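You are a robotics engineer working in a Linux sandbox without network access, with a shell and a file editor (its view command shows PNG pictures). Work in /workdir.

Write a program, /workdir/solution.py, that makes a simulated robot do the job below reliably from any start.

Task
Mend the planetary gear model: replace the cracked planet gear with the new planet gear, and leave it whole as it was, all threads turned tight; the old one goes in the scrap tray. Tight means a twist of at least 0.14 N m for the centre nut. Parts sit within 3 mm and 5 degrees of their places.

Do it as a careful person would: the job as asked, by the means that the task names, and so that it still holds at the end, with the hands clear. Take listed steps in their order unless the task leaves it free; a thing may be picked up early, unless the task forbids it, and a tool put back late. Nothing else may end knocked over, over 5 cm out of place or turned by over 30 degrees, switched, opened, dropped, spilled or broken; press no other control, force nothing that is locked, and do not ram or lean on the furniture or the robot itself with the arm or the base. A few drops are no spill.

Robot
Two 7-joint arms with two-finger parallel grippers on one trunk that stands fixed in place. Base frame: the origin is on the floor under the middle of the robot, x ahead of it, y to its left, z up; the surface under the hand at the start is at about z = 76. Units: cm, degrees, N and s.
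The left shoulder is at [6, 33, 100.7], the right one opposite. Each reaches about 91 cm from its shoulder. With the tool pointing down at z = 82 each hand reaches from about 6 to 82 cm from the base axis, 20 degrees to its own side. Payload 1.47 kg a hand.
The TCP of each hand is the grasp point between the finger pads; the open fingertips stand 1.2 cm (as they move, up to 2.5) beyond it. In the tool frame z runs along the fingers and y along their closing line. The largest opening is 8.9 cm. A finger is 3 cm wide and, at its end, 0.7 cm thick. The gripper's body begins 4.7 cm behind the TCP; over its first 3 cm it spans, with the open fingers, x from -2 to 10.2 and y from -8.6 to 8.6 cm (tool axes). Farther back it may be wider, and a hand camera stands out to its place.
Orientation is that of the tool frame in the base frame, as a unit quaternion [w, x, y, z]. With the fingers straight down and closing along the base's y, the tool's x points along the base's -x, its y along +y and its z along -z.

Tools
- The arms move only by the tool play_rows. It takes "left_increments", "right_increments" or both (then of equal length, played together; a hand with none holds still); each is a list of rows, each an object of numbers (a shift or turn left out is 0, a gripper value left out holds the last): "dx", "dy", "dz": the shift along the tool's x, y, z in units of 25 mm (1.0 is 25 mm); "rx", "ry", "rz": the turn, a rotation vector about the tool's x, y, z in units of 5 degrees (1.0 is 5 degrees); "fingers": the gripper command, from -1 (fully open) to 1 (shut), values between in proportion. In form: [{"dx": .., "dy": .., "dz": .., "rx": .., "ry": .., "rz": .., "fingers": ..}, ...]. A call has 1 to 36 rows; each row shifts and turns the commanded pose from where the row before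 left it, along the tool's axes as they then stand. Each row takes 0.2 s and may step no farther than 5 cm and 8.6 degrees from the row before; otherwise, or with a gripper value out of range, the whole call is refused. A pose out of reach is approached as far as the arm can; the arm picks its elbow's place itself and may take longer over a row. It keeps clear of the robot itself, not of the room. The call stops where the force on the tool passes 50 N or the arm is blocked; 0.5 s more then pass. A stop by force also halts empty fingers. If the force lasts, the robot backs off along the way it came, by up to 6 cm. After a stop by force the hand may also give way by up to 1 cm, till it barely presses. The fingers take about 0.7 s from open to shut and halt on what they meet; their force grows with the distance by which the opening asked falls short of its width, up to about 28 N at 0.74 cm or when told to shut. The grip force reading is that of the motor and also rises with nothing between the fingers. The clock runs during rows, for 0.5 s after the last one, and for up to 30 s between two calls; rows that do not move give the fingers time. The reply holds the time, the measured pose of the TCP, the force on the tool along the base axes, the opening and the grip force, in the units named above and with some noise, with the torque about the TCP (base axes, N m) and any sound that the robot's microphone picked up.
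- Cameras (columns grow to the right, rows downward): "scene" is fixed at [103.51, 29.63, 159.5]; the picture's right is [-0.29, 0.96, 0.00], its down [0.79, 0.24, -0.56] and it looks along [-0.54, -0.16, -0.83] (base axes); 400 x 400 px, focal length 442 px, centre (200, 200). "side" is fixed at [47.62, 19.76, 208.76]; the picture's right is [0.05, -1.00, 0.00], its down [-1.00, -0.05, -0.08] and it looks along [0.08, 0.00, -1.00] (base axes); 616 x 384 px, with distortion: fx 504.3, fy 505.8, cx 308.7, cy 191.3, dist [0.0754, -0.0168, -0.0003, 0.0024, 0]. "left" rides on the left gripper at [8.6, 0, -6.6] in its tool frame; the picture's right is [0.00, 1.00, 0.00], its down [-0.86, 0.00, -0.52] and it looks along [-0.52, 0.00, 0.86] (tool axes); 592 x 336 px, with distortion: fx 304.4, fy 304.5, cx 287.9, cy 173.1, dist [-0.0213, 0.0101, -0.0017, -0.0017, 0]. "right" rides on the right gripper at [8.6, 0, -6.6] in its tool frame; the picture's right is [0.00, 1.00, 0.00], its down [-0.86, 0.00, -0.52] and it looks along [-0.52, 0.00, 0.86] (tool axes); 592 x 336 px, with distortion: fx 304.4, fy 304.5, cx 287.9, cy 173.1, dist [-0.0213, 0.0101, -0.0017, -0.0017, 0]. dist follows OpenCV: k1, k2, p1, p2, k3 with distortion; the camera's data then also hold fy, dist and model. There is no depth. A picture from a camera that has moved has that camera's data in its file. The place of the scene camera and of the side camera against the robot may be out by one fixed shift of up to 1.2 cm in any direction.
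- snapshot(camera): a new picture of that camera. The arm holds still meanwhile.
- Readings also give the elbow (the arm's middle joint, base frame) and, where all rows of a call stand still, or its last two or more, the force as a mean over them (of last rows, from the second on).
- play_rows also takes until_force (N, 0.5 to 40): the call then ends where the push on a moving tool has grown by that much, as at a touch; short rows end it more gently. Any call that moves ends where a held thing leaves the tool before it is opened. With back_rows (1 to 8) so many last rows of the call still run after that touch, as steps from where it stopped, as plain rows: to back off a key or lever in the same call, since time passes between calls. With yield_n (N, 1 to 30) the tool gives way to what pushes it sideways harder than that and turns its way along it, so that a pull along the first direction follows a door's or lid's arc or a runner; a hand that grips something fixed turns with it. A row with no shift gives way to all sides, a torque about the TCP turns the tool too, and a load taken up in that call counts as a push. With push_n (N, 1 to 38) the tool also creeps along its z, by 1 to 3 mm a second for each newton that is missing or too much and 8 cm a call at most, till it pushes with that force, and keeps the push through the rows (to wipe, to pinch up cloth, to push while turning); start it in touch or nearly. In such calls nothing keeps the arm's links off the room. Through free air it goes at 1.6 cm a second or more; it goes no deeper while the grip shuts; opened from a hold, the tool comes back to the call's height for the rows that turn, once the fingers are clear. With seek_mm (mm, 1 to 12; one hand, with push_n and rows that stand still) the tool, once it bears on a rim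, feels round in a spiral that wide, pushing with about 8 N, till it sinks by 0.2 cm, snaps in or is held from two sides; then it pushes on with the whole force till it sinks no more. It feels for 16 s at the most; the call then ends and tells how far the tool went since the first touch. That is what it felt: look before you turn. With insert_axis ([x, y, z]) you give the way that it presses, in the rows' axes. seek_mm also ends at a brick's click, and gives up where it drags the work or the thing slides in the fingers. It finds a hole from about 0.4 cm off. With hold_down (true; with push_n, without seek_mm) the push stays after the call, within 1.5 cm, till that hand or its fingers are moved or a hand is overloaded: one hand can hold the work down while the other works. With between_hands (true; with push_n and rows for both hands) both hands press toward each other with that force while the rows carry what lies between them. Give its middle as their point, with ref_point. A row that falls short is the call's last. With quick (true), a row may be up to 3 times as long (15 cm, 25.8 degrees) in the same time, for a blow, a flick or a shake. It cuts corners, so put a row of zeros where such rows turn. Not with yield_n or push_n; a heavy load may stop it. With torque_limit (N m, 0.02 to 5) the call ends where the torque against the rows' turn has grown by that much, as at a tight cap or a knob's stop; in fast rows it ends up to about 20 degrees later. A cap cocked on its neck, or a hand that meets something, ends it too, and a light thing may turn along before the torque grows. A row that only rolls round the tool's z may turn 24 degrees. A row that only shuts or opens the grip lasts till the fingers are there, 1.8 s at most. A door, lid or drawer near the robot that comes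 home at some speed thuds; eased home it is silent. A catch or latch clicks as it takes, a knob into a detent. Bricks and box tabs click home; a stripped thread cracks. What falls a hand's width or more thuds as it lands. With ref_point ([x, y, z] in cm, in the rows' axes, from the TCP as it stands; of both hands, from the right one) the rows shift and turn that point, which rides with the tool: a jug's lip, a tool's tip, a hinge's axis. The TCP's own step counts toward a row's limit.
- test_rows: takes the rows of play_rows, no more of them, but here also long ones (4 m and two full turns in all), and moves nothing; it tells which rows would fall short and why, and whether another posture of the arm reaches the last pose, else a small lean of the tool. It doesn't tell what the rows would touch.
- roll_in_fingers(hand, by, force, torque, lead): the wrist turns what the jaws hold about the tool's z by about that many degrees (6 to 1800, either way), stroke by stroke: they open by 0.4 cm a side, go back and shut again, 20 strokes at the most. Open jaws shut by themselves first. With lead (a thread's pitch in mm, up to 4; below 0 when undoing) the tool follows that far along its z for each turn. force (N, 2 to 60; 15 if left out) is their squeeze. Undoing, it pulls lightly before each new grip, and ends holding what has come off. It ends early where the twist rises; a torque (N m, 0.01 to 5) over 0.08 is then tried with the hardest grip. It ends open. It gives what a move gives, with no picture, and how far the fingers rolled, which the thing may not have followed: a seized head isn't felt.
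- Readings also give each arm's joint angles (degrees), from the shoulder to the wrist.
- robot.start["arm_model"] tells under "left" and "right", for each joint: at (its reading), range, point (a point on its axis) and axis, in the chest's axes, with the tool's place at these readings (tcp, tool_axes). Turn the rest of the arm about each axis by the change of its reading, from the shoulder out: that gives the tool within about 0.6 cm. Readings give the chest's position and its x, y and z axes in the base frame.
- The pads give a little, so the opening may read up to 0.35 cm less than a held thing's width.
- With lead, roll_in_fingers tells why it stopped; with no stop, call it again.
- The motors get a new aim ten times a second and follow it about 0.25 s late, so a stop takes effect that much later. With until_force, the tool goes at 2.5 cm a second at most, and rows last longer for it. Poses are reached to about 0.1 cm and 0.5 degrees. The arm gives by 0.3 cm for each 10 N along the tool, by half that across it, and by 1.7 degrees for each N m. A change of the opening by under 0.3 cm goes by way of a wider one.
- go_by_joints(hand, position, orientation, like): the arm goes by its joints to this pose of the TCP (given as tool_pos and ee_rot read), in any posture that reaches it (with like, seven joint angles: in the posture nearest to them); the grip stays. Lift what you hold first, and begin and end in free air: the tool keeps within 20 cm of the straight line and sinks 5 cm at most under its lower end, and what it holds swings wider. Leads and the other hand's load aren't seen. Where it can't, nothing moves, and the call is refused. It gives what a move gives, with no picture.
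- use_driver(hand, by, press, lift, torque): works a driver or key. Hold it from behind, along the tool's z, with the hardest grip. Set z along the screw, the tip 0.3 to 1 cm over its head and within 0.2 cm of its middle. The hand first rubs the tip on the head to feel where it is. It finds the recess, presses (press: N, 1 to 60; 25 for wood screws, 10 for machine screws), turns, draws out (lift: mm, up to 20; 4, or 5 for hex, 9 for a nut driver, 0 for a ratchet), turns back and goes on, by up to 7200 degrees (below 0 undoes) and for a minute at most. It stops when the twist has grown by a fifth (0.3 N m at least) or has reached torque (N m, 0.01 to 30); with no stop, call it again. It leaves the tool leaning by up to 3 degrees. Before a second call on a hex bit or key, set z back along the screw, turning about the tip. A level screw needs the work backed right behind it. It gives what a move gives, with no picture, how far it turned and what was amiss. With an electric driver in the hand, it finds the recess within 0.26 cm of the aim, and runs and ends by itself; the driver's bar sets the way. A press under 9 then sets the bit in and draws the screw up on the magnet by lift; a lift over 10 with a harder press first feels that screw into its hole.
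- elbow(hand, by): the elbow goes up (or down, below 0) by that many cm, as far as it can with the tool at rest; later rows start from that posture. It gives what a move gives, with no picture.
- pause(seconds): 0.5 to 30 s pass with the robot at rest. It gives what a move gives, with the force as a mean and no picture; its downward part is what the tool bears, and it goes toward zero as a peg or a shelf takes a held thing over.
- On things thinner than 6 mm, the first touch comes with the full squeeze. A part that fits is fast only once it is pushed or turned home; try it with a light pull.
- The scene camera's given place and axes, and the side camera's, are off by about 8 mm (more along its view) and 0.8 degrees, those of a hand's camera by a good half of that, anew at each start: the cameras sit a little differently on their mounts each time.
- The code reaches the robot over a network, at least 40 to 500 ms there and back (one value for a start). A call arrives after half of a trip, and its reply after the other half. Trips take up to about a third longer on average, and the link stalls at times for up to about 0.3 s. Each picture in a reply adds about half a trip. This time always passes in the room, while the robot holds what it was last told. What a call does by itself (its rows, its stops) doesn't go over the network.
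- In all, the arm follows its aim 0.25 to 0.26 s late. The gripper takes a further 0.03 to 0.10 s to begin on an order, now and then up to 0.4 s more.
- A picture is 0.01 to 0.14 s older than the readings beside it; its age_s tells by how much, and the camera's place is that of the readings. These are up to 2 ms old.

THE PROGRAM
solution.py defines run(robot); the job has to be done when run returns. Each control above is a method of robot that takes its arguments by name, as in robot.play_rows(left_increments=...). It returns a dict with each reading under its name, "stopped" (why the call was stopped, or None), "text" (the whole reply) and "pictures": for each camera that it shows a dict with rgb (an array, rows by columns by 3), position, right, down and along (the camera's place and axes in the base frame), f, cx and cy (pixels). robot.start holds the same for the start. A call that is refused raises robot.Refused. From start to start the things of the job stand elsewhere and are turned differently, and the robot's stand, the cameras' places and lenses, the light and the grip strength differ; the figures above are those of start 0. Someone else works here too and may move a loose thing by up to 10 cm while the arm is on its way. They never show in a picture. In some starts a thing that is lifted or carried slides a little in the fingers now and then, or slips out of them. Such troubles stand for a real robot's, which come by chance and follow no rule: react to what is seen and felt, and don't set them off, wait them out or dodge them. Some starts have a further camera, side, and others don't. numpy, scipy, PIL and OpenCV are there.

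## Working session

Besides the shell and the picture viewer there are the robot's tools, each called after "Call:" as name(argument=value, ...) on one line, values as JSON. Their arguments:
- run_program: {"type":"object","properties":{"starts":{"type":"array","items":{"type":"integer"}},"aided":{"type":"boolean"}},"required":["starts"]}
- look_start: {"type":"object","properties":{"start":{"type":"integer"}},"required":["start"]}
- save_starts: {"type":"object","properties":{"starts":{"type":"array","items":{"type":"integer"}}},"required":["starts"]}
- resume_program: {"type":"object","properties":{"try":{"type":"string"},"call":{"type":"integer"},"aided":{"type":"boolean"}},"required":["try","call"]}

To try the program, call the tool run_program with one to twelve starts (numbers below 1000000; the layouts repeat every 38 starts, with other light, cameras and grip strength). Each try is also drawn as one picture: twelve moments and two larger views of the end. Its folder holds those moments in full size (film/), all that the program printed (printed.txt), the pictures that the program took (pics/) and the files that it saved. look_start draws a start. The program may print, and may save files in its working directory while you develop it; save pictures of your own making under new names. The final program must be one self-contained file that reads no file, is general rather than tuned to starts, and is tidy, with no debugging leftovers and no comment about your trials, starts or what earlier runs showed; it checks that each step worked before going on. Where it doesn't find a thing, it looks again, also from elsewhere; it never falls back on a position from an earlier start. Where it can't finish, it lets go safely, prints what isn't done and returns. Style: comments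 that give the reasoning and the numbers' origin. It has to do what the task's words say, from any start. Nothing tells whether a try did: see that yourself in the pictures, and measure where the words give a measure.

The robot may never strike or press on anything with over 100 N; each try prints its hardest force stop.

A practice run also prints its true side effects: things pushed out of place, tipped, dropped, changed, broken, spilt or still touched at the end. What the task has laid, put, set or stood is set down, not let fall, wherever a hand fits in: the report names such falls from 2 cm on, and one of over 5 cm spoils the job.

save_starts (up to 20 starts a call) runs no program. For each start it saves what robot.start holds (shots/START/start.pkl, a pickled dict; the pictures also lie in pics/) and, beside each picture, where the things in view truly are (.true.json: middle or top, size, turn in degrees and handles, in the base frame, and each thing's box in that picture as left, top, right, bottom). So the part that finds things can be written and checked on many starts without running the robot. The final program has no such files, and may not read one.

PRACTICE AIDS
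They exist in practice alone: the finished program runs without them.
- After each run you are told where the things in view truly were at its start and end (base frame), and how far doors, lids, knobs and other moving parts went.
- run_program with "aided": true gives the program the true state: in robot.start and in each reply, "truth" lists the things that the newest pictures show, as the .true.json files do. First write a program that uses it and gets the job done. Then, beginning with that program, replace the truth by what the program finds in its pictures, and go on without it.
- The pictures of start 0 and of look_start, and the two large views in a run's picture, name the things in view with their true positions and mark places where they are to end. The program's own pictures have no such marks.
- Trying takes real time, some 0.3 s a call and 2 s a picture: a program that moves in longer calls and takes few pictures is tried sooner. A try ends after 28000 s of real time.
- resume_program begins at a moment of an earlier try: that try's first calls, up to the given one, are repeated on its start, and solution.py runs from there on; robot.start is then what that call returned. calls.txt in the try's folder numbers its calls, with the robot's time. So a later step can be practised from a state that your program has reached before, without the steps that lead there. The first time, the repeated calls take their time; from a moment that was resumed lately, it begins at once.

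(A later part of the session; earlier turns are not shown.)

```bash
cd /workdir; cat dev/head.py dev/v1_core.py dev/v2_parts.py
```

```text
"""Replace the cracked planet gear of the planetary gear model.

The left hand does the job and its camera does all the looking. Every thing is
found by matching a solid model of it with the edges in a picture. Lengths are
in cm and angles in degrees. The sizes of the parts were measured on the model.
"""
from contextlib import suppress
from dataclasses import dataclass

import cv2
import numpy as np
from scipy.spatial.transform import Rotation

NOMINAL_TABLE = 76.0  # as the task gives it; the survey measures it
# ---------------------------------------------------------------------------
# Small geometry helpers
# ---------------------------------------------------------------------------

def rot_z(deg):
    c, s = np.cos(np.radians(deg)), np.sin(np.radians(deg))
    return np.array([[c, -s, 0.0], [s, c, 0.0], [0.0, 0.0, 1.0]])


def rot_vec(deg):
    return Rotation.from_rotvec(deg, degrees=True).as_matrix()


def unit(deg):
    return rot_z(deg)[:, 0]


def wrap(angle, period=360.0):
    return (angle + period / 2) % period - period / 2


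def bearing(v):
    return float(np.degrees(np.arctan2(v[1], v[0])))


def at_height(p, z):
    return np.array([p[0], p[1], z], float)


def flat_distance(a, b):
    return float(np.hypot(a[0] - b[0], a[1] - b[1]))


# ---------------------------------------------------------------------------
# Solid models: every part is a few upright prisms
# ---------------------------------------------------------------------------

def circle(radius, x=0.0, y=0.0, corners=48):
    a = np.linspace(0, 2 * np.pi, corners, endpoint=False)
    return np.c_[x + radius * np.cos(a), y + radius * np.sin(a)]


def box(x0, x1, y0, y1):
    return np.array([[x0, y0], [x1, y0], [x1, y1], [x0, y1]], float)


def rounded_box(x, y, radius):
    corner = circle(radius, corners=24)
    return corner + np.sign(turned(corner, 1)) * [x - radius, y - radius]


def turned(outline, deg):
    return outline @ rot_z(deg)[:2, :2].T


def star(count, profile):
    """Outline of `count` teeth, one on +x; profile: (radius, half width), root first."""
    half = np.array(profile, float)
    tooth = np.vstack([half * [1, -1], half[::-1]])
    return np.vstack([turned(tooth, 360 * k / count) for k in range(count)])


class Shape:
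    """A union of prisms (outline, bottom, top) less holes of the same form.

    Marks (outline, height) are changes of colour on a level face.
    Keeps a voxel grid, to tell what the part hides, and sample points along
    its outlines, which are matched with the edges in a picture.
    """
    VOXEL = 0.05

    def __init__(self, prisms, holes=(), marks=(), spacing=0.12):
        corners = np.vstack([outline for outline, _, _ in prisms])
        self.low = np.append(corners.min(0), min(p[1] for p in prisms)) - 0.2
        self.high = np.append(corners.max(0), max(p[2] for p in prisms)) + 0.2
        self.middle = (self.low + self.high) / 2
        self.radius = float(np.linalg.norm(corners, axis=1).max())
        self.height = float(max(p[2] for p in prisms))
        self.grid = np.zeros(np.ceil((self.high - self.low) / self.VOXEL).astype(int), bool)
        for group, filled in ((prisms, True), (holes, False)):
            for outline, z0, z1 in group:
                mask = np.zeros(self.grid.shape[:2], np.uint8)
                cells = ((outline - self.low[:2]) / self.VOXEL - 0.5)[:, ::-1]
                cv2.fillPoly(mask, [np.round(cells * 16).astype(np.int32)], 1, shift=4)
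                if filled:
                    mask = cv2.erode(mask, np.ones((3, 3), np.uint8))
                k0, k1 = np.round((np.array([z0, z1]) - self.low[2]) / self.VOXEL).astype(int)
                self.grid[mask > 0, max(k0, 0):k1] = filled
        top_cell = self.grid.shape[2] - self.grid[:, :, ::-1].argmax(2)
        self.tops = np.where(self.grid.any(2), self.low[2] + top_cell * self.VOXEL, -np.inf)
        self.cloud = self.low + (4 * np.argwhere(self.grid[::4, ::4, ::4]) + 0.5) * self.VOXEL
        self.walls = [self._wall(*p, spacing, 1) for p in prisms]
        self.walls += [self._wall(*p, spacing, -1) for p in holes]
        self.marks = [self._wall(outline, z, z, spacing, 1) for outline, z in marks]

    @staticmethod
    def _wall(outline, z0, z1, spacing, side):
        closed = np.vstack([outline, outline[:1]])
        length = np.r_[0, np.cumsum(np.linalg.norm(np.diff(closed, axis=0), axis=1))]
        count = max(24, int(length[-1] / spacing))
        s = (np.arange(count) + 0.5) * length[-1] / count
        xy = np.c_[np.interp(s, length, closed[:, 0]), np.interp(s, length, closed[:, 1])]
        along = np.diff(closed, axis=0)[np.searchsorted(length, s) - 1]
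        along = np.c_[along / np.linalg.norm(along, axis=1)[:, None], np.zeros(count)]
        return xy, along, side * np.cross(along, [0, 0, 1]), z0, z1

    def _cells(self, points):
        cells = np.floor((points - self.low) / self.VOXEL).astype(int)
        return tuple(np.moveaxis(np.clip(cells, 0, np.array(self.grid.shape) - 1), -1, 0))

    def contains(self, points):
        return self.grid[self._cells(points)]

    def top_over(self, points):
        """Height of the part's top over or under each point; minus infinity beside it."""
        return self.tops[self._cells(points)[:2]]

    def hides(self, points, eye):
        """Whether the part lies between each point and the eye (part frame)."""
        rays = eye - points
        rays /= np.linalg.norm(rays, axis=1)[:, None]
        safe = np.where(np.abs(rays) < 1e-6, 1e-6, rays)
        ends = np.stack([(self.low - points) / safe, (self.high - points) / safe])
        enter = np.maximum(ends.min(0).max(1), 0.1)
        leave = np.minimum(ends.max(0).min(1), np.linalg.norm(eye - points, axis=1))
        hidden = np.zeros(len(points), bool)
        crossing = leave > enter
        if crossing.any():
            steps = int(np.clip((leave - enter).max() / 0.1, 2, 60))
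            t = np.linspace(enter[crossing], leave[crossing], steps).T[..., None]
            hidden[crossing] = self.contains(
                points[crossing, None] + t * rays[crossing, None]).any(1)
        return hidden

    def edges(self, eye):
        """Points, tangents and kinds of the edges that may show from `eye` (part frame).

        Kind 0 is a silhouette, kind 1 a crease between two faces in view.
        """
        points, tangents, kinds = [], [], []
        for xy, along, outward, z0, z1 in self.walls:
            facing = ((eye[:2] - xy) * outward[:, :2]).sum(1) > 0
            for z, up in ((z0, -1), (z1, 1)):
                rim = np.c_[xy, np.full(len(xy), z)]
                face_seen = (eye[2] - z) * up > 0
                # A rim is no edge where another prism carries the face on, or has cut it off.
                keep = ((facing | face_seen)
                        & ~self.contains(rim + 0.07 * outward - [0, 0, 0.07 * up])
                        & self.contains(rim - 0.12 * outward - [0, 0, 0.07 * up]))
                joined = self.contains(rim + 0.1 * outward + [0, 0, 0.07 * up])
                points.append(rim[keep])
                tangents.append(along[keep])
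                kinds.append(((facing & face_seen) | joined)[keep])
            heights = np.arange(z0 + 0.12, z1 - 0.1, 0.15)
            for i in np.flatnonzero(facing != np.roll(facing, 1)):
                if along[i] @ along[i - 1] > 0.9:
                    line = np.c_[np.tile((xy[i] + xy[i - 1]) / 2, (len(heights), 1)), heights]
                    line = line[~self.contains(line + 0.1 * outward[i])
                                & self.contains(line - 0.12 * outward[i])]
                    points.append(line)
                    tangents.append(np.tile([0, 0, 1.0], (len(line), 1)))
                    kinds.append(np.zeros(len(line), bool))
        for xy, along, _, z, _ in self.marks:
            points.append(np.c_[xy, np.full(len(xy), z)])
            tangents.append(along)
            kinds.append(np.zeros(len(xy), bool))
        return np.vstack(points), np.vstack(tangents), np.concatenate(kinds)


class Body:
    """A shape at a pose; without a shape, just a frame."""

    def __init__(self, shape, p, R):
        self.shape, self.p = shape, np.array(p, float)
        self.R = rot_z(R) if np.isscalar(R) else R

    @property
    def yaw(self):
        return bearing(self.R[:, 0])

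    @property
    def tilt(self):
        return float(np.degrees(np.arccos(np.clip(self.R[2, 2], -1, 1))))

    @property
    def cloud(self):
        return self.to_base(self.shape.cloud)

    def to_base(self, points):
        return np.asarray(points) @ self.R.T + self.p

    def to_local(self, points):
        return (np.asarray(points) - self.p) @ self.R

    def seen_from(self, frame):
        return Body(self.shape, frame.to_local(self.p), frame.R.T @ self.R)

    def carried_by(self, frame):
        return Body(self.shape, frame.to_base(self.p), frame.R @ self.R)

    def moved(self, change):
        """Shifted by change[:3] and turned about its origin by the rotation vector change[3:]."""
        return Body(self.shape, self.p + change[:3], rot_vec(change[3:]) @ self.R)

    def top_over(self, points):
        return self.p[2] + self.shape.top_over((points - self.p) @ rot_z(self.yaw))

    def hides(self, points, eye):
        return self.shape.hides(self.to_local(points), self.to_local(eye))


# ---------------------------------------------------------------------------
# Pictures and edge fitting
# ---------------------------------------------------------------------------

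def camera_pose(picture):
    axes = np.array([picture["right"], picture["down"], picture["along"]], float).T
    return Body(None, picture["position"], Rotation.from_matrix(axes).as_matrix())


class View:
    """A picture with its camera; `mount` corrects the given camera pose (cm, degrees)."""

    def __init__(self, picture, camera, mount):
        self.rgb = np.ascontiguousarray(picture["rgb"][..., :3], np.float32)
        self.smooth = cv2.GaussianBlur(self.rgb, (0, 0), 0.7)
        self.size = np.array(self.rgb.shape[1::-1])
        self.focal = np.array([picture["f"], picture.get("fy", picture["f"])], float)
        self.centre = np.array([picture["cx"], picture["cy"]], float)
        self.dist = np.array(picture.get("dist", np.zeros(5)), float)
        self.camera, self.tool, self.in_hand = camera, None, []
        self.set_mount(mount)

    def set_mount(self, mount):
        self.p, self.R = self.camera.to_base(mount[:3]), self.camera.R @ rot_vec(mount[3:])

    def project(self, points):
        local = (np.asarray(points) - self.p) @ self.R
        depth = np.maximum(local[..., 2], 1e-3)
        x, y = np.clip(local[..., 0] / depth, -2, 2), np.clip(local[..., 1] / depth, -2, 2)
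        k1, k2, p1, p2, k3 = self.dist
        r2 = x * x + y * y
        gain = 1 + r2 * (k1 + r2 * (k2 + r2 * k3))
        return np.stack([x * gain + 2 * p1 * x * y + p2 * (r2 + 2 * x * x),
                         y * gain + p1 * (r2 + 2 * y * y) + 2 * p2 * x * y],
                        -1) * self.focal + self.centre

    def on_plane(self, pixels, z):
        """Where the pixels' rays meet the level plane at height z."""
        pixels = np.asarray(pixels, float)
        matrix = np.array([[self.focal[0], 0, self.centre[0]],
                           [0, self.focal[1], self.centre[1]], [0, 0, 1]])
        xy = cv2.undistortPoints(pixels.reshape(-1, 1, 2), matrix, self.dist).reshape(-1, 2)
        rays = np.c_[xy, np.ones(len(xy))] @ self.R.T
        reach = (z - self.p[2]) / np.minimum(rays[:, 2], -1e-3)
        return (self.p + rays * reach[:, None]).reshape(*pixels.shape[:-1], 3)

    def in_frame(self, pixels, margin=3):
        return ((pixels > margin) & (pixels < self.size - 1 - margin)).all(-1)

    def sample(self, image, pixels):
        """Bilinear values of `image` at an array (a, b, 2) of pixels."""
        pixels = pixels.astype(np.float32)
        return cv2.remap(image, pixels[..., 0], pixels[..., 1], cv2.INTER_LINEAR,
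                         borderMode=cv2.BORDER_REPLICATE)

    def likeness(self, hue):
        """For each pixel, 0 to 1: whether it has this hue, or with None, whether it is pale."""
        total = self.smooth.sum(2)
        # The brightest third is grey table, which gives the colour of the light.
        white = np.median(self.smooth[total >= np.percentile(total, 67)], axis=0)
        r, g, b = np.moveaxis(self.smooth / white, 2, 0)
        chroma = (r - (g + b) / 2 + 0.866j * (g - b)) / (r + g + b + 0.15)
        if hue is None:
            return (np.clip((0.3 - np.abs(chroma)) / 0.1, 0, 1) * (r + g + b > 0.8)).astype(np.float32)
        near = np.abs(wrap(np.degrees(np.angle(chroma)) - hue)) < 30
        return (np.clip((np.abs(chroma) - 0.07) / 0.1, 0, 1) * near).astype(np.float32)

    def from_above(self, image, centre, radius, cell):
        """The image laid on the level plane through `centre`: grid points, values, what is seen."""
        steps = np.arange(-round(radius / cell), round(radius / cell) + 1) * cell
        grid = np.stack(np.meshgrid(steps, steps, [0.0], indexing="ij"), -1)[:, :, 0] + centre
        pixels = self.project(grid)
        return grid, self.sample(image, pixels), self.in_frame(pixels)

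    def visible_edges(self, body, others):
        """The body's edge points (its own frame) in view, their normals in the picture, kinds."""
        local, tangents, kinds = body.shape.edges(body.to_local(self.p))
        points = body.to_base(local)
        pixels = self.project(points)
        step = self.project(points + 0.05 * tangents @ body.R.T) - pixels
        keep = self.in_frame(pixels) & (np.linalg.norm(step, axis=1) > 0.1)
        for other in [body, *others, *self.in_hand]:
            keep[keep] = ~other.hides(points[keep], self.p)
        normals = np.c_[step[keep, 1], -step[keep, 0]]
        return local[keep], normals / np.linalg.norm(normals, axis=1)[:, None], kinds[keep]

    def nearest_edges(self, pixels, normals, reach):
        """Offset (px) and contrast of the best edge within `reach` along each normal."""
        offsets = np.arange(-reach - 1.5, reach + 1.6, 0.5)
        line = pixels[:, None] + offsets[:, None] * normals[:, None]
        side = 0.7 * np.c_[-normals[:, 1], normals[:, 0]][:, None]
        colours = sum(self.sample(self.smooth, line + k * side) for k in (-1, 0, 1)) / 3
        slope = np.linalg.norm(colours[:, 4:] - colours[:, :-4], axis=2) / 2
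        before, here, after = slope[:, :-2], slope[:, 1:-1], slope[:, 2:]
        offsets = offsets[3:-3]
        peaks = (here >= before) & (here > after)
        score = peaks * np.sqrt(here) * np.exp(-0.5 * (offsets / reach) ** 2)
        best = np.arange(len(pixels)), score.argmax(1)
        curve = np.minimum((before - 2 * here + after)[best], -1e-6)
        shift = np.clip(0.25 * (before - after)[best] / curve, -0.25, 0.25)
        return offsets[best[1]] + shift, here[best] * peaks[best]


def fit_edges(views, scene, start, sigma, reaches=(4, 2.5, 2, 1.5)):
    """Fit parameters so that the bodies' edges lie on the pictures' edges.

    scene(x, view) gives the bodies to fit and those that only hide things.
    `sigma` says how far each parameter may be from `start`. Returns the
    parameters and, for each fitted body, the share of its silhouette found.
    """
    start, sigma = np.array(start, float), np.array(sigma, float)
    x = start.copy()
    for reach in reaches:
        matches = []
        for view in views:
            fitted, hiding = scene(x, view)
            matches.append([])
            for body in fitted:
                others = [b for b in fitted if b is not body] + hiding
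                local, normals, creases = view.visible_edges(body, others)
                if len(local) == 0:
                    matches[-1].append((local, normals, np.zeros(0), np.zeros(0), creases))
                    continue
                pixels = view.project(body.to_base(local))
                offset, contrast = view.nearest_edges(pixels, normals, reach)
                # Creases are rounded and catch highlights, so they count for less.
                weight = np.clip((contrast - 2) / 12, 0, 1) * np.where(creases, 0.3, 1)
                matches[-1].append((local, normals, (pixels * normals).sum(1) + offset,
                                    weight, creases))

        def misses(x):
            return [[(view.project(body.to_base(m[0])) * m[1]).sum(1) - m[2]
                     for body, m in zip(scene(x, view)[0], found)]
                    for view, found in zip(views, matches)]

        def flat(nested):
            return np.concatenate([item for group in nested for item in group])

        weights = flat([[m[3] for m in found] for found in matches])
        miss = flat(misses(x))
        jacobian = np.array([(flat(misses(x + 1e-3 * e)) - miss) / 1e-3
                             for e in np.eye(len(x))]).T
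        step = np.zeros(len(x))
        for _ in range(6):
            # Neighbouring samples err together, hence the 0.25; Cauchy weights drop outliers.
            w = 0.25 * weights / (1 + ((miss + jacobian @ step) / (0.3 * reach)) ** 2)
            step = -np.linalg.solve((jacobian.T * w) @ jacobian + np.diag(sigma ** -2),
                                    (jacobian.T * w) @ miss + (x - start) / sigma ** 2)
        x = x + step
    final = misses(x)
    shares = []
    for k in range(len(final[0])):
        hits = np.concatenate([((np.abs(f[k]) < 1.0) & (m[k][3] > 0.1))[~m[k][4]]
                               for f, m in zip(final, matches)])
        shares.append(hits.sum() / max(len(hits), 15))
    return x, shares


# ---------------------------------------------------------------------------
# The things of the job. A shape's origin is on its axis, at its underside;
# the parts that never leave the board have theirs on the table.
# ---------------------------------------------------------------------------

PIN_RADIUS = 3.375  # module 0.25 cm, (12 sun teeth + 15 planet teeth) / 2
PINS = [PIN_RADIUS * unit(120 * k)[:2] for k in range(3)]
BOARD_TOP, PLANET_SEAT, RING_TOP, PIN_TOP, HEXAGON_TOP, POST_TOP = 2.1, 2.9, 3.85, 6.5, 7.75, 10.1
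RING_RADIUS = 6.4
TRAY_FLOOR = 0.4

BOARD = Shape([(box(-10, 10, -9.6, 8.0), 0, BOARD_TOP)], spacing=0.4)
POST = Shape([(circle(0.39), HEXAGON_TOP, POST_TOP - 0.05)])
CARRIER = Shape([(circle(4.5, corners=96), 2.6, 2.72)]
                + [(circle(0.37, *xy), 2.72, PIN_TOP - 0.08) for xy in PINS])
SUN = Shape([(star(12, [(1.18, 0.2), (1.5, 0.16), (1.72, 0.06)]), PLANET_SEAT, 3.8),
             (circle(0.9), 3.8, 6.55), (circle(0.82, corners=6), 6.55, HEXAGON_TOP)])
GEAR = Shape([(star(15, [(1.56, 0.21), (1.85, 0.17), (2.1, 0.06)]), 0.05, 0.9),
              (circle(1.57), 0.9, 1.0), (circle(0.95), 1.0, 2.3)],
             [(circle(0.41), 0, 2.3)], spacing=0.08)
FINGER = Shape([(box(-1.6, 1.6, -0.05, 0.85), -0.1, 2.0), (box(-1.6, 1.6, -0.05, 1.6), 2.0, 5.0),
                (box(-1.9, 1.9, 0.3, 4.5), 4.2, 8.0)], spacing=1)


@dataclass(eq=False)
class Thing:
    name: str
    shape: Shape
    hue: object  # degrees on the colour wheel; None for a pale thing
    period: float  # the turn after which it looks the same
    face: float  # height of its most telling outline


@dataclass(eq=False)
class Part(Thing):
    seat: float  # height of its underside in the model
    entries: tuple  # heights at which it has to slip over or between something
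    width: float  # between the pads
    tip: float = 0.2  # the fingertips stay this far over its underside
    grip_period: float = 15.0  # the hand's yaw is the part's plus a multiple of this
    grip_yaw: float = 0.0  # ... plus this
    off_centre: float = 0.0  # shift of the grip along the closing line
    room: float = 4.0  # radius around its middle that it takes up with the open fingers
    key: float = np.inf  # radius of the hexagon, pins or teeth that it has to line up with


def lobes():
    a = np.linspace(0, 2 * np.pi, 96, endpoint=False)
    return (1.355 + 0.095 * np.cos(6 * a))[:, None] * np.c_[np.cos(a), np.sin(a)]


RING = Thing("gear model", Shape(
    [(circle(RING_RADIUS, corners=120), BOARD_TOP, RING_TOP)]
    + [(circle(0.78, *(6.9 * unit(45 + 90 * k)[:2])), BOARD_TOP, 2.5) for k in range(4)],
    [(star(42, [(5.03, 0.31), (5.55, 0.12)]), 0, RING_TOP)]), 230, 180, RING_TOP)
TRAY = Thing("scrap tray", Shape(
    [(rounded_box(6.0, 5.0, 0.75), 2.75, 2.9), (rounded_box(5.75, 4.75, 0.6), 0, 2.75)],
    [(rounded_box(5.66, 4.66, 0.45), TRAY_FLOOR, 2.9)], spacing=0.25), 5, 180, 2.9)
NUT = Part("centre nut", Shape(
    [(lobes(), 0, 1.4)], [(circle(0.42), 0, 1.4)], [(circle(0.66), 1.4)], spacing=0.08),
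    230, 60, 1.4, seat=8.9, entries=(POST_TOP,), width=2.6, grip_period=60)
COLLAR = Part("crank collar", Shape(
    [(circle(1.1), 0, 1.0)], [(circle(0.47), 0, 1.0)], spacing=0.08),
    145, 15, 1.0, seat=7.78, entries=(POST_TOP,), width=2.2)
# The crank is held by its hub, with the arm running out between the fingers.
CRANK = Part("sun crank", Shape(
    [(circle(1.23), 0, 1.2), (box(0.9, 5.0, -0.7, 0.7), 0, 0.8), (circle(0.8, 5.0), 0, 3.4)],
    [(circle(0.9, corners=6), 0, 1.2)], spacing=0.1),
    5, 360, 0.9, seat=6.57, entries=(POST_TOP, HEXAGON_TOP), width=2.46, grip_period=180,
    room=5.2, key=0.8)
# One pad bears on the end of a spider arm and the other between the two other arms.
SPIDER = Part("spider", Shape(
    [(circle(1.5), 0, 1.0)] + [(circle(0.95, *xy), 0, 1.0) for xy in PINS]
    + [(turned(box(1.2, 2.8, -0.65, 0.65), 120 * k), 0, 1.0) for k in range(3)],
    [(circle(0.95), 0, 1.0)] + [(circle(0.48, *xy), 0, 1.0) for xy in PINS], spacing=0.1),
    None, 120, 1.0, seat=5.2, entries=(HEXAGON_TOP, PIN_TOP + 0.05), width=5.94,
    grip_period=60, grip_yaw=30, off_centre=1.34, room=6.3, key=PIN_RADIUS)
OLD_GEAR, NEW_GEAR = (
    Part(name, GEAR, hue, 24, 0.9, seat=PLANET_SEAT, entries=(PIN_TOP, RING_TOP + 0.05),
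         width=1.88, tip=1.25, key=1.5)
    for name, hue in (("cracked planet gear", None), ("new planet gear", 15)))


def fingertip(width):
    """How far the fingertips stand beyond the TCP; they swing out as the hand closes."""
    return float(np.interp(width, [3, 4, 5, 7, 8.9], [2.5, 2.41, 2.3, 1.88, 1.25]))


def finger_bodies(p, R, width):
    return [Body(FINGER, p + R @ [0, side * width / 2, fingertip(width)],
                 R @ np.diag([-side, side, -1.0])) for side in (1, -1)]


class Model:
    """The board with what is mounted on it.

    The state is x, y of the post, the table's height, the board's yaw, and against
    the board the angles of the carrier (its pin 0 bears the cracked gear), the
    planets, the sun with its crank, and the nut. The ring has 42 = 3 x 14 teeth and
    the sun 12 = 3 x 4, so the teeth of all three planets stand parallel.
    """
    CARRIER, PLANETS, SUN, NUT = 4, 5, 6, 7
    # What one degree of the carrier does to the rest: 1 - 42/15 and 1 + 42/12.
    TRAIN = np.array([0, 0, 0, 0, 1, -1.8, 4.5, 0])

    def __init__(self):
        self.state = np.array([0, 0, NOMINAL_TABLE, 0, 0, 0, 0, 0], float)
        self.mounted = []

    @property
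    def axis(self):
        return self.state[:3].copy()

    @property
    def table(self):
        return self.state[2]

    def planet(self, pin, state):
        return Body(GEAR, state[:3] + PIN_RADIUS * unit(state[3] + state[self.CARRIER] + 120 * pin)
                    + [0, 0, PLANET_SEAT], state[3] + state[self.PLANETS])

    def seat(self, part, state=None):
        state = self.state if state is None else state
        if part.shape is GEAR:
            return self.planet(0, state)
        angle = {SPIDER: self.CARRIER, CRANK: self.SUN}.get(part, self.NUT)
        return Body(part.shape, state[:3] + [0, 0, part.seat], state[3] + state[angle])

    def frame(self, state):
        return [Body(RING.shape, state[:3], state[3]), Body(BOARD, state[:3], state[3])]

    def bodies(self, state=None, without=None):
        """Ring, board, two planets, sun, carrier, post, and then the mounted parts."""
        state = self.state if state is None else state
        return (self.frame(state) + [self.planet(1, state), self.planet(2, state),
                                     Body(SUN, state[:3], state[3] + state[self.SUN]),
                                     Body(CARRIER, state[:3], state[3] + state[self.CARRIER]),
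                                     Body(POST, state[:3], 0)]
                + [self.seat(part, state) for part in self.mounted if part is not without])
```

```bash
cd /workdir; cat dev/v3_find.py dev/a1_arm.py
```

```text
# ---------------------------------------------------------------------------
# Finding things in a picture
# ---------------------------------------------------------------------------

def edge_score(view, bodies, hiding=()):
    """Mean strength, 0 to 1, of the picture's edges right under the bodies' outlines."""
    strengths = []
    for body in bodies:
        local, normals, creases = view.visible_edges(body, hiding)
        if (~creases).any():
            offset, contrast = view.nearest_edges(
                view.project(body.to_base(local[~creases])), normals[~creases], 2)
            strengths.extend(contrast / (contrast + 8) * np.exp(-0.5 * offset ** 2))
    return sum(strengths) / max(len(strengths), 15)


def colour_share(view, body, hue, hiding=()):
    """The share of the body's visible top that has this hue."""
    steps = np.linspace(-body.shape.radius, body.shape.radius, 31)
    local = np.stack(np.meshgrid(steps, steps, [0.0]), -1).reshape(-1, 3)
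    local[:, 2] = body.shape.top_over(local)
    points = body.to_base(local[np.isfinite(local[:, 2])])
    points = points[view.in_frame(view.project(points))]
    for other in [*hiding, *view.in_hand]:
        points = points[~other.hides(points, view.p)]
    if len(points) < 10:
        return 0.0
    return float(view.sample(view.likeness(hue), view.project(points)[None]).mean())


def fit_body(view, guess, sigma, hiding=(), reaches=(5, 3, 2, 1.5)):
    """The body near `guess` that fits the picture, and the share of its outline that is there."""
    change, shares = fit_edges([view], lambda x, _: ([guess.moved(x)], list(hiding)),
                               np.zeros(6), sigma, reaches)
    return guess.moved(change), shares[0]


def evidence(view, hue, centre, radius, cell):
    """The level plane through `centre` as grid points and an image of edge direction and colour."""
    grid, top, seen = view.from_above(view.smooth, centre, radius, cell)
    colour = view.from_above(view.likeness(hue), centre, radius, cell)[1]
    # Squared, an edge's direction no longer depends on which of its sides is the brighter.
    field = (slopes(top) ** 2).sum(2) / ((np.abs(slopes(top)) ** 2).sum(2) + 40.0 ** 2)
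    image = np.dstack([field.real, field.imag, colour]) * seen[..., None]
    return grid, cv2.GaussianBlur(image.astype(np.float32), (0, 0), 1)


def slopes(image):
    return cv2.Sobel(image, cv2.CV_32F, 0, 1) + 1j * cv2.Sobel(image, cv2.CV_32F, 1, 0)


def match(image, outline, inside):
    """For each shift, how well an evidence image shows this outline, coloured inside only."""
    fill = inside / inside.sum() - 0.5 * ~inside / (~inside).sum()
    template = np.dstack([outline.real, outline.imag, 0.6 * fill]).astype(np.float32)
    return cv2.matchTemplate(image, template, cv2.TM_CCORR)


def likely_poses(view, thing, centre, radius, count=4):
    """Upright poses on the level through `centre` at which outline and colour match best."""
    cell = max(0.1, radius / 200, thing.shape.radius / 30)
    half = int((thing.shape.radius + 0.8) / cell)
    grid, image = evidence(view, thing.hue, centre + [0, 0, thing.face], radius + half * cell, cell)
    rim, tangents, _ = thing.shape.edges(np.array([0, 0, 1e3]))
    on_face = np.abs(rim[:, 2] - thing.face) < 0.45
    rim, tangents = rim[on_face], tangents[on_face]
    patch = grid[:2 * half + 1, :2 * half + 1] - grid[half, half]
    turns = int(np.ceil(np.radians(thing.period) * thing.shape.radius / (2 * cell)))
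    yaws = np.linspace(0, thing.period, turns, endpoint=False)
    scores = []
    for yaw in yaws:
        outline = np.zeros(patch.shape[:2], complex)
        cells = np.round(turned(rim[:, :2], yaw) / cell).astype(int) + half
        np.add.at(outline, tuple(cells.T), -(turned(tangents[:, :2], yaw) @ [1, 1j]) ** 2 / len(rim))
        scores.append(match(image, outline, np.isfinite(thing.shape.top_over(patch @ rot_z(yaw)))))
    best, best_yaw = np.max(scores, 0), yaws[np.argmax(scores, 0)]
    grid = grid[half:-half, half:-half]
    poses = []
    for _ in range(count):
        peak = np.unravel_index(best.argmax(), best.shape)
        poses.append(Body(thing.shape, at_height(grid[peak], centre[2]), float(best_yaw[peak])))
        best[np.linalg.norm(grid - grid[peak], axis=2) < thing.shape.radius] = -np.inf
    return poses


def tumbled_poses(views, part, centre, floor):
    """Poses in any attitude, within 3 cm of `centre` and over floor(points), that suit the views."""
    cell, shape = 0.15, part.shape
    cloud = shape.cloud - shape.middle
    half = int(1.3 * np.linalg.norm(cloud, axis=1).max() / cell) + 3
    steps = np.arange(-3, 3.01, cell)
    places = centre + np.stack(np.meshgrid(steps, steps, steps), -1).reshape(-1, 3)
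    places = places[places[:, 2] > floor(places) + 0.3]
    reach = round(6 / cell)

    def cells(view, points, origin):
        """Where the points' rays cross the level plane through `centre`, in cells from origin's."""
        rays = np.vstack([points, origin]) - view.p
        flat = rays[:, :2] * (centre[2] - view.p[2]) / rays[:, 2:] / cell
        return np.round(flat[:-1] - flat[-1]).astype(int)

    images = [evidence(view, part.hue, centre, (reach + half) * cell, cell)[1] for view in views]
    shifts = [tuple((np.clip(cells(view, places, centre), -reach, reach) + reach).T) for view in views]

    def best_place(R, middle):
        total = 0
        for view, image, shift in zip(views, images, shifts):
            mask = np.zeros((2 * half + 1,) * 2, np.float32)
            mask[tuple((np.clip(cells(view, middle + cloud @ R.T, middle), -half, half) + half).T)] = 1
            mask = cv2.morphologyEx(mask, cv2.MORPH_CLOSE, np.ones((3, 3)))
            outline = slopes(cv2.GaussianBlur(mask, (0, 0), 0.8)) ** 2
            total = total + match(image, outline / np.abs(outline).sum(), mask > 0)[shift]
        return total.max(), R, places[total.argmax()]

    # The less symmetric the part, the more attitudes it takes to get within about 15 degrees.
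    random = np.random.default_rng(0)
    attitudes = Rotation.from_quat(random.normal(size=(int(200 + 4 * part.period), 4))).as_matrix()
    ranked = sorted((best_place(R, centre) for R in attitudes), key=lambda found: -found[0])
    poses = []
    for score, R, middle in ranked:
        if all(R[:, 2] @ pose.R[:, 2] < 0.87 for pose in poses):
            for spread in np.repeat([0, 10, 5, 2.5], [1, 20, 15, 10]):
                trial = best_place(rot_vec(random.normal(size=3) * spread) @ R, middle)
                if trial[0] > score or not spread:
                    score, R, middle = trial
            poses.append(Body(shape, middle - R @ shape.middle, R))
        if len(poses) == 6:
            break
    return poses


def changed_places(before, after, centre):
    """Points on the level through `centre` where two views from one pose differ, largest first."""
    (grid, old, seen), (_, new, _) = (
        view.from_above(np.log(view.smooth + 10), centre, 35, 0.25) for view in (before, after))
    change = new - old - np.median((new - old)[seen], axis=0)
    changed = (np.abs(cv2.GaussianBlur(change, (0, 0), 1.5)).max(2) > 0.15) & seen
    count, labels = cv2.connectedComponents(grown(changed, 2).astype(np.uint8))
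    sizes = np.bincount(labels[changed], minlength=count)
    # The smallest part covers 35 cells.
    return [grid[labels == k].mean(0) for k in np.argsort(-sizes) if sizes[k] > 15]


def disk(radius):
    return cv2.getStructuringElement(cv2.MORPH_ELLIPSE, (2 * radius + 1, 2 * radius + 1))


def grown(mask, cells):
    return cv2.dilate(mask.astype(np.uint8), disk(cells)) > 0


class TableMap:
    """A grid on the table; clutter is where no picture has shown bare table or a known thing."""
    CELL, RADIUS = 0.25, 45
    # One picture does not tell how high clutter is; it is taken to reach to the gripper's body.
    CLUTTER_HEIGHT = 7.0

    def __init__(self, centre):
        self.centre, self.grid, self.clutter = centre, None, True

    def update(self, view, known):
        self.grid, top, seen = view.from_above(view.smooth, self.centre, self.RADIUS, self.CELL)
        pale = view.from_above(view.likeness(None), self.centre, self.RADIUS, self.CELL)[1] > 0.9
        # Shadows are soft. The rims of things and of the table change by over 4 % in 0.25 cm.
        light = cv2.GaussianBlur(np.log(top + 10), (0, 0), 0.8)
        slope = np.hypot(cv2.Sobel(light, cv2.CV_32F, 1, 0), cv2.Sobel(light, cv2.CV_32F, 0, 1)).max(2) / 8
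        plain = cv2.erode(((slope < 0.04) & pale & seen).astype(np.uint8), None)
        # The table is the plain area that surrounds the board; the floor beyond its edge is not.
        labels = cv2.connectedComponents(plain, connectivity=4)[1]
        around = self.read(labels, np.array([self.centre + 14.5 * unit(angle) for angle in range(0, 360, 15)]))
        bare = np.isin(labels, around) & (labels > 0)

        def behind(bodies):
            return np.any([body.hides(self.grid.reshape(-1, 3), view.p) for body in bodies], 0).reshape(seen.shape)

        clear = ~grown(~grown(grown(bare, 2) | grown(behind(known), 4), 2), 2)
        hidden = grown(~seen, 2) | grown(behind(view.in_hand), 14)
        self.clutter = ~clear & (self.clutter | ~hidden)

    def read(self, layer, points):
        cells = np.round((points - self.grid[0, 0])[..., :2] / self.CELL).astype(int)
        return layer[tuple(np.moveaxis(np.clip(cells, 0, len(layer) - 1), -1, 0))]

    def relief(self, bodies):
        """The height over the table of whatever stands at each grid point."""
        tops = [body.top_over(self.grid) - self.grid[..., 2] for body in bodies]
        return np.max([self.CLUTTER_HEIGHT * self.clutter, *tops], 0).astype(np.float32)

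    def distance_to(self, mask):
        return self.CELL * cv2.distanceTransform((~mask).astype(np.uint8), cv2.DIST_L2, 5)


# ---------------------------------------------------------------------------
# One arm
# ---------------------------------------------------------------------------

class Mishap(Exception):
    """A move went otherwise than planned; its step is begun again."""


class Unfinished(Exception):
    """A step cannot be done."""


def tool_axes(yaw, lean=(0, 0)):
    """Fingers down, turned by yaw (0: camera towards the robot), tipped by a level rotation."""
    return rot_vec([lean[0], lean[1], 0]) @ rot_z(yaw) @ np.diag([-1.0, 1.0, -1.0])


def yaw_and_lean(R):
    axis = np.cross([0, 0, -1], R[:, 2])
    size = np.linalg.norm(axis)
    lean = axis[:2] * np.degrees(np.arctan2(size, -R[2, 2])) / max(size, 1e-9)
    return bearing(-(rot_vec([-lean[0], -lean[1], 0]) @ R)[:, 0]), lean


def lean_towards(direction, angle):
    """The lean that swings the fingertips out along this bearing."""
    return angle * unit(direction - 90)[:2]


class Arm:
    """Moves one hand. Its aim is a position, a lean and a yaw that counts whole turns."""
    # From the arm model: shoulder to wrist when stretched, and the wrist's place in the tool frame.
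    STRETCH, WRIST_ASIDE, WRIST_BEHIND = 64.9, 7.6, 24.7
    # The last joint goes to 175 degrees either way; the rest is margin.
    ROLL = 160

    def __init__(self, robot, hand):
        self.robot, self.hand, self.reply = robot, hand, robot.start
        self.side = 1 if hand == "left" else -1
        self.shoulder = np.add(robot.start["chest position"],
                               robot.start["arm_model"][hand]["point"][0])
        self.resync()

    def reading(self, name):
        return np.array(self.reply[f"{self.hand}_{name}"], float)

    @property
    def p(self):
        return self.reading("tool_pos")

    @property
    def R(self):
        return Rotation.from_quat(np.roll(self.reading("ee_rot"), -1)).as_matrix()

    @property
    def width(self):
        return float(self.reading("grip_width"))

    @property
    def is_empty(self):
        """With the fingers told to shut: they are closer than the thinnest part allows."""
        return self.width < 0.45

    def azimuth(self, p):
        return bearing(np.subtract(p, self.shoulder))

    def middle_yaw(self, p):
        """The yaw at p with the last joint at zero: the camera is then on the far side."""
        return self.azimuth(p) + 180 * self.side

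    def reaches(self, p, R):
        """Whether the stretched arm has 1 cm to spare with the TCP at this pose."""
        x, y, z = (p - self.shoulder) @ R
        return np.hypot(np.hypot(x, y) - self.WRIST_ASIDE, z - self.WRIST_BEHIND) < self.STRETCH - 1

    def lean_to_reach(self, p):
        """The least outward lean that brings p into reach, up to 40 degrees."""
        return next((angle for angle in range(0, 40, 2)
                     if self.reaches(p, tool_axes(0, lean_towards(self.azimuth(p), angle)))), 40)

    def resync(self):
        """Take the measured pose for the aim; the last joint tells which turn the yaw is in."""
        yaw, self.lean = yaw_and_lean(self.R)
        rough = self.middle_yaw(self.p) + self.side * self.reading("joint angles")[6]
        self.aim, self.yaw = self.p, rough + wrap(yaw - rough)

    def call(self, control, **arguments):
        try:
            self.reply = getattr(self.robot, control)(**arguments)
        except self.robot.Refused as refusal:
            self.resync()
            raise Mishap(f"the robot refused a move ({refusal})") from refusal

    def play(self, rows, **options):
        """Play the rows; False if they ended early."""
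        for first in range(0, len(rows), 36):
            self.call("play_rows", **{f"{self.hand}_increments": rows[first:first + 36]}, **options)
            if self.reply["stopped"] or any("out of reach" in key for key in self.reply):
                dev_stop(self)  # dev
                return False
        return True

    def rows_to(self, p, yaw, lean, step, turn):
        angle = abs(yaw - self.yaw) + np.linalg.norm(lean - self.lean)
        count = int(np.ceil(max(np.linalg.norm(p - self.aim) / step, angle / turn, 1)))
        rows, before = [], tool_axes(self.yaw, self.lean)
        for share in np.arange(1, count + 1) / count:
            after = tool_axes(self.yaw + share * (yaw - self.yaw),
                              self.lean + share * (lean - self.lean))
            shift = before.T @ (p - self.aim) / count / 2.5
            spin = Rotation.from_matrix(before.T @ after).as_rotvec(degrees=True) / 5
            rows.append(dict(zip(("dx", "dy", "dz", "rx", "ry", "rz"), map(float, [*shift, *spin]))))
            before = after
        return rows

    def move(self, p=None, yaw=None, lean=None, step=3.0, turn=8.0, rest=0, **options):
        """Go straight to the pose and stand for `rest` rows; False if stopped on the way."""
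        p = self.aim if p is None else np.array(p, float)
        yaw = self.yaw if yaw is None else float(yaw)
        lean = self.lean if lean is None else np.array(lean, float)
        if self.play(self.rows_to(p, yaw, lean, step, turn) + [{}] * rest, **options):
            self.aim, self.yaw, self.lean = p, yaw, lean
            return True
        start, way = self.aim, p - self.aim
        self.resync()
        if "row's line" in self.reply["text"] and way.any():
            # After a touch the robot's own aim stays on the line of the rows.
            self.aim = start + way * ((self.p - start) @ way) / (way @ way)
        return False

    def go(self, *pose, **options):
        if not self.move(*pose, **options):
            raise Mishap(f"the {self.hand} hand was stopped")

    def follow(self, poses):
        """Go through the poses (p, yaw, lean) without a halt."""
        rows = []
        for pose in poses:
            rows += self.rows_to(*pose, step=2.5, turn=8.0)
            self.aim, self.yaw, self.lean = pose
        if not self.play(rows):
            self.resync()
            raise Mishap(f"the {self.hand} hand was stopped")

    def settle(self):
        """Trim the command until the hand is within 0.025 cm of its aim; it sticks up to 0.15 off."""
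        for _ in range(6):
            aim, miss = self.aim, self.aim - self.p
            if np.hypot(miss[0], miss[1]) < 0.025 and abs(miss[2]) < 0.08:
                break
            self.aim = aim - 0.7 * np.clip(miss, -0.2, 0.2)
            self.go(aim, rest=1)
        note("   settled", _, (self.p - self.aim).round(2))  # dev

    def open_to(self, width):
        self.play([{"fingers": float(np.clip(1 - 2 * width / 8.9, -1, 1))}])

    def twist(self, readings):
        """Mean torque on the hand about the vertical; one reading is noisy by 0.025 N m."""
        values = []
        for _ in range(readings):
            self.play([{}, {}])
            values.append(self.reading("moment")[2])
        return float(np.mean(values))

    def unwind(self, p):
        """Go by the joints to the plain posture, with the elbow over the line to the hand."""
        turn = Rotation.from_matrix(tool_axes(self.middle_yaw(p)))
        self.call("go_by_joints", hand=self.hand, position=[float(v) for v in p],
                  orientation=np.roll(turn.as_quat(), 1).tolist(),
                  like=[-self.side * self.azimuth(p), 0, 0, 100, 0, 90, 0])
        self.resync()
```

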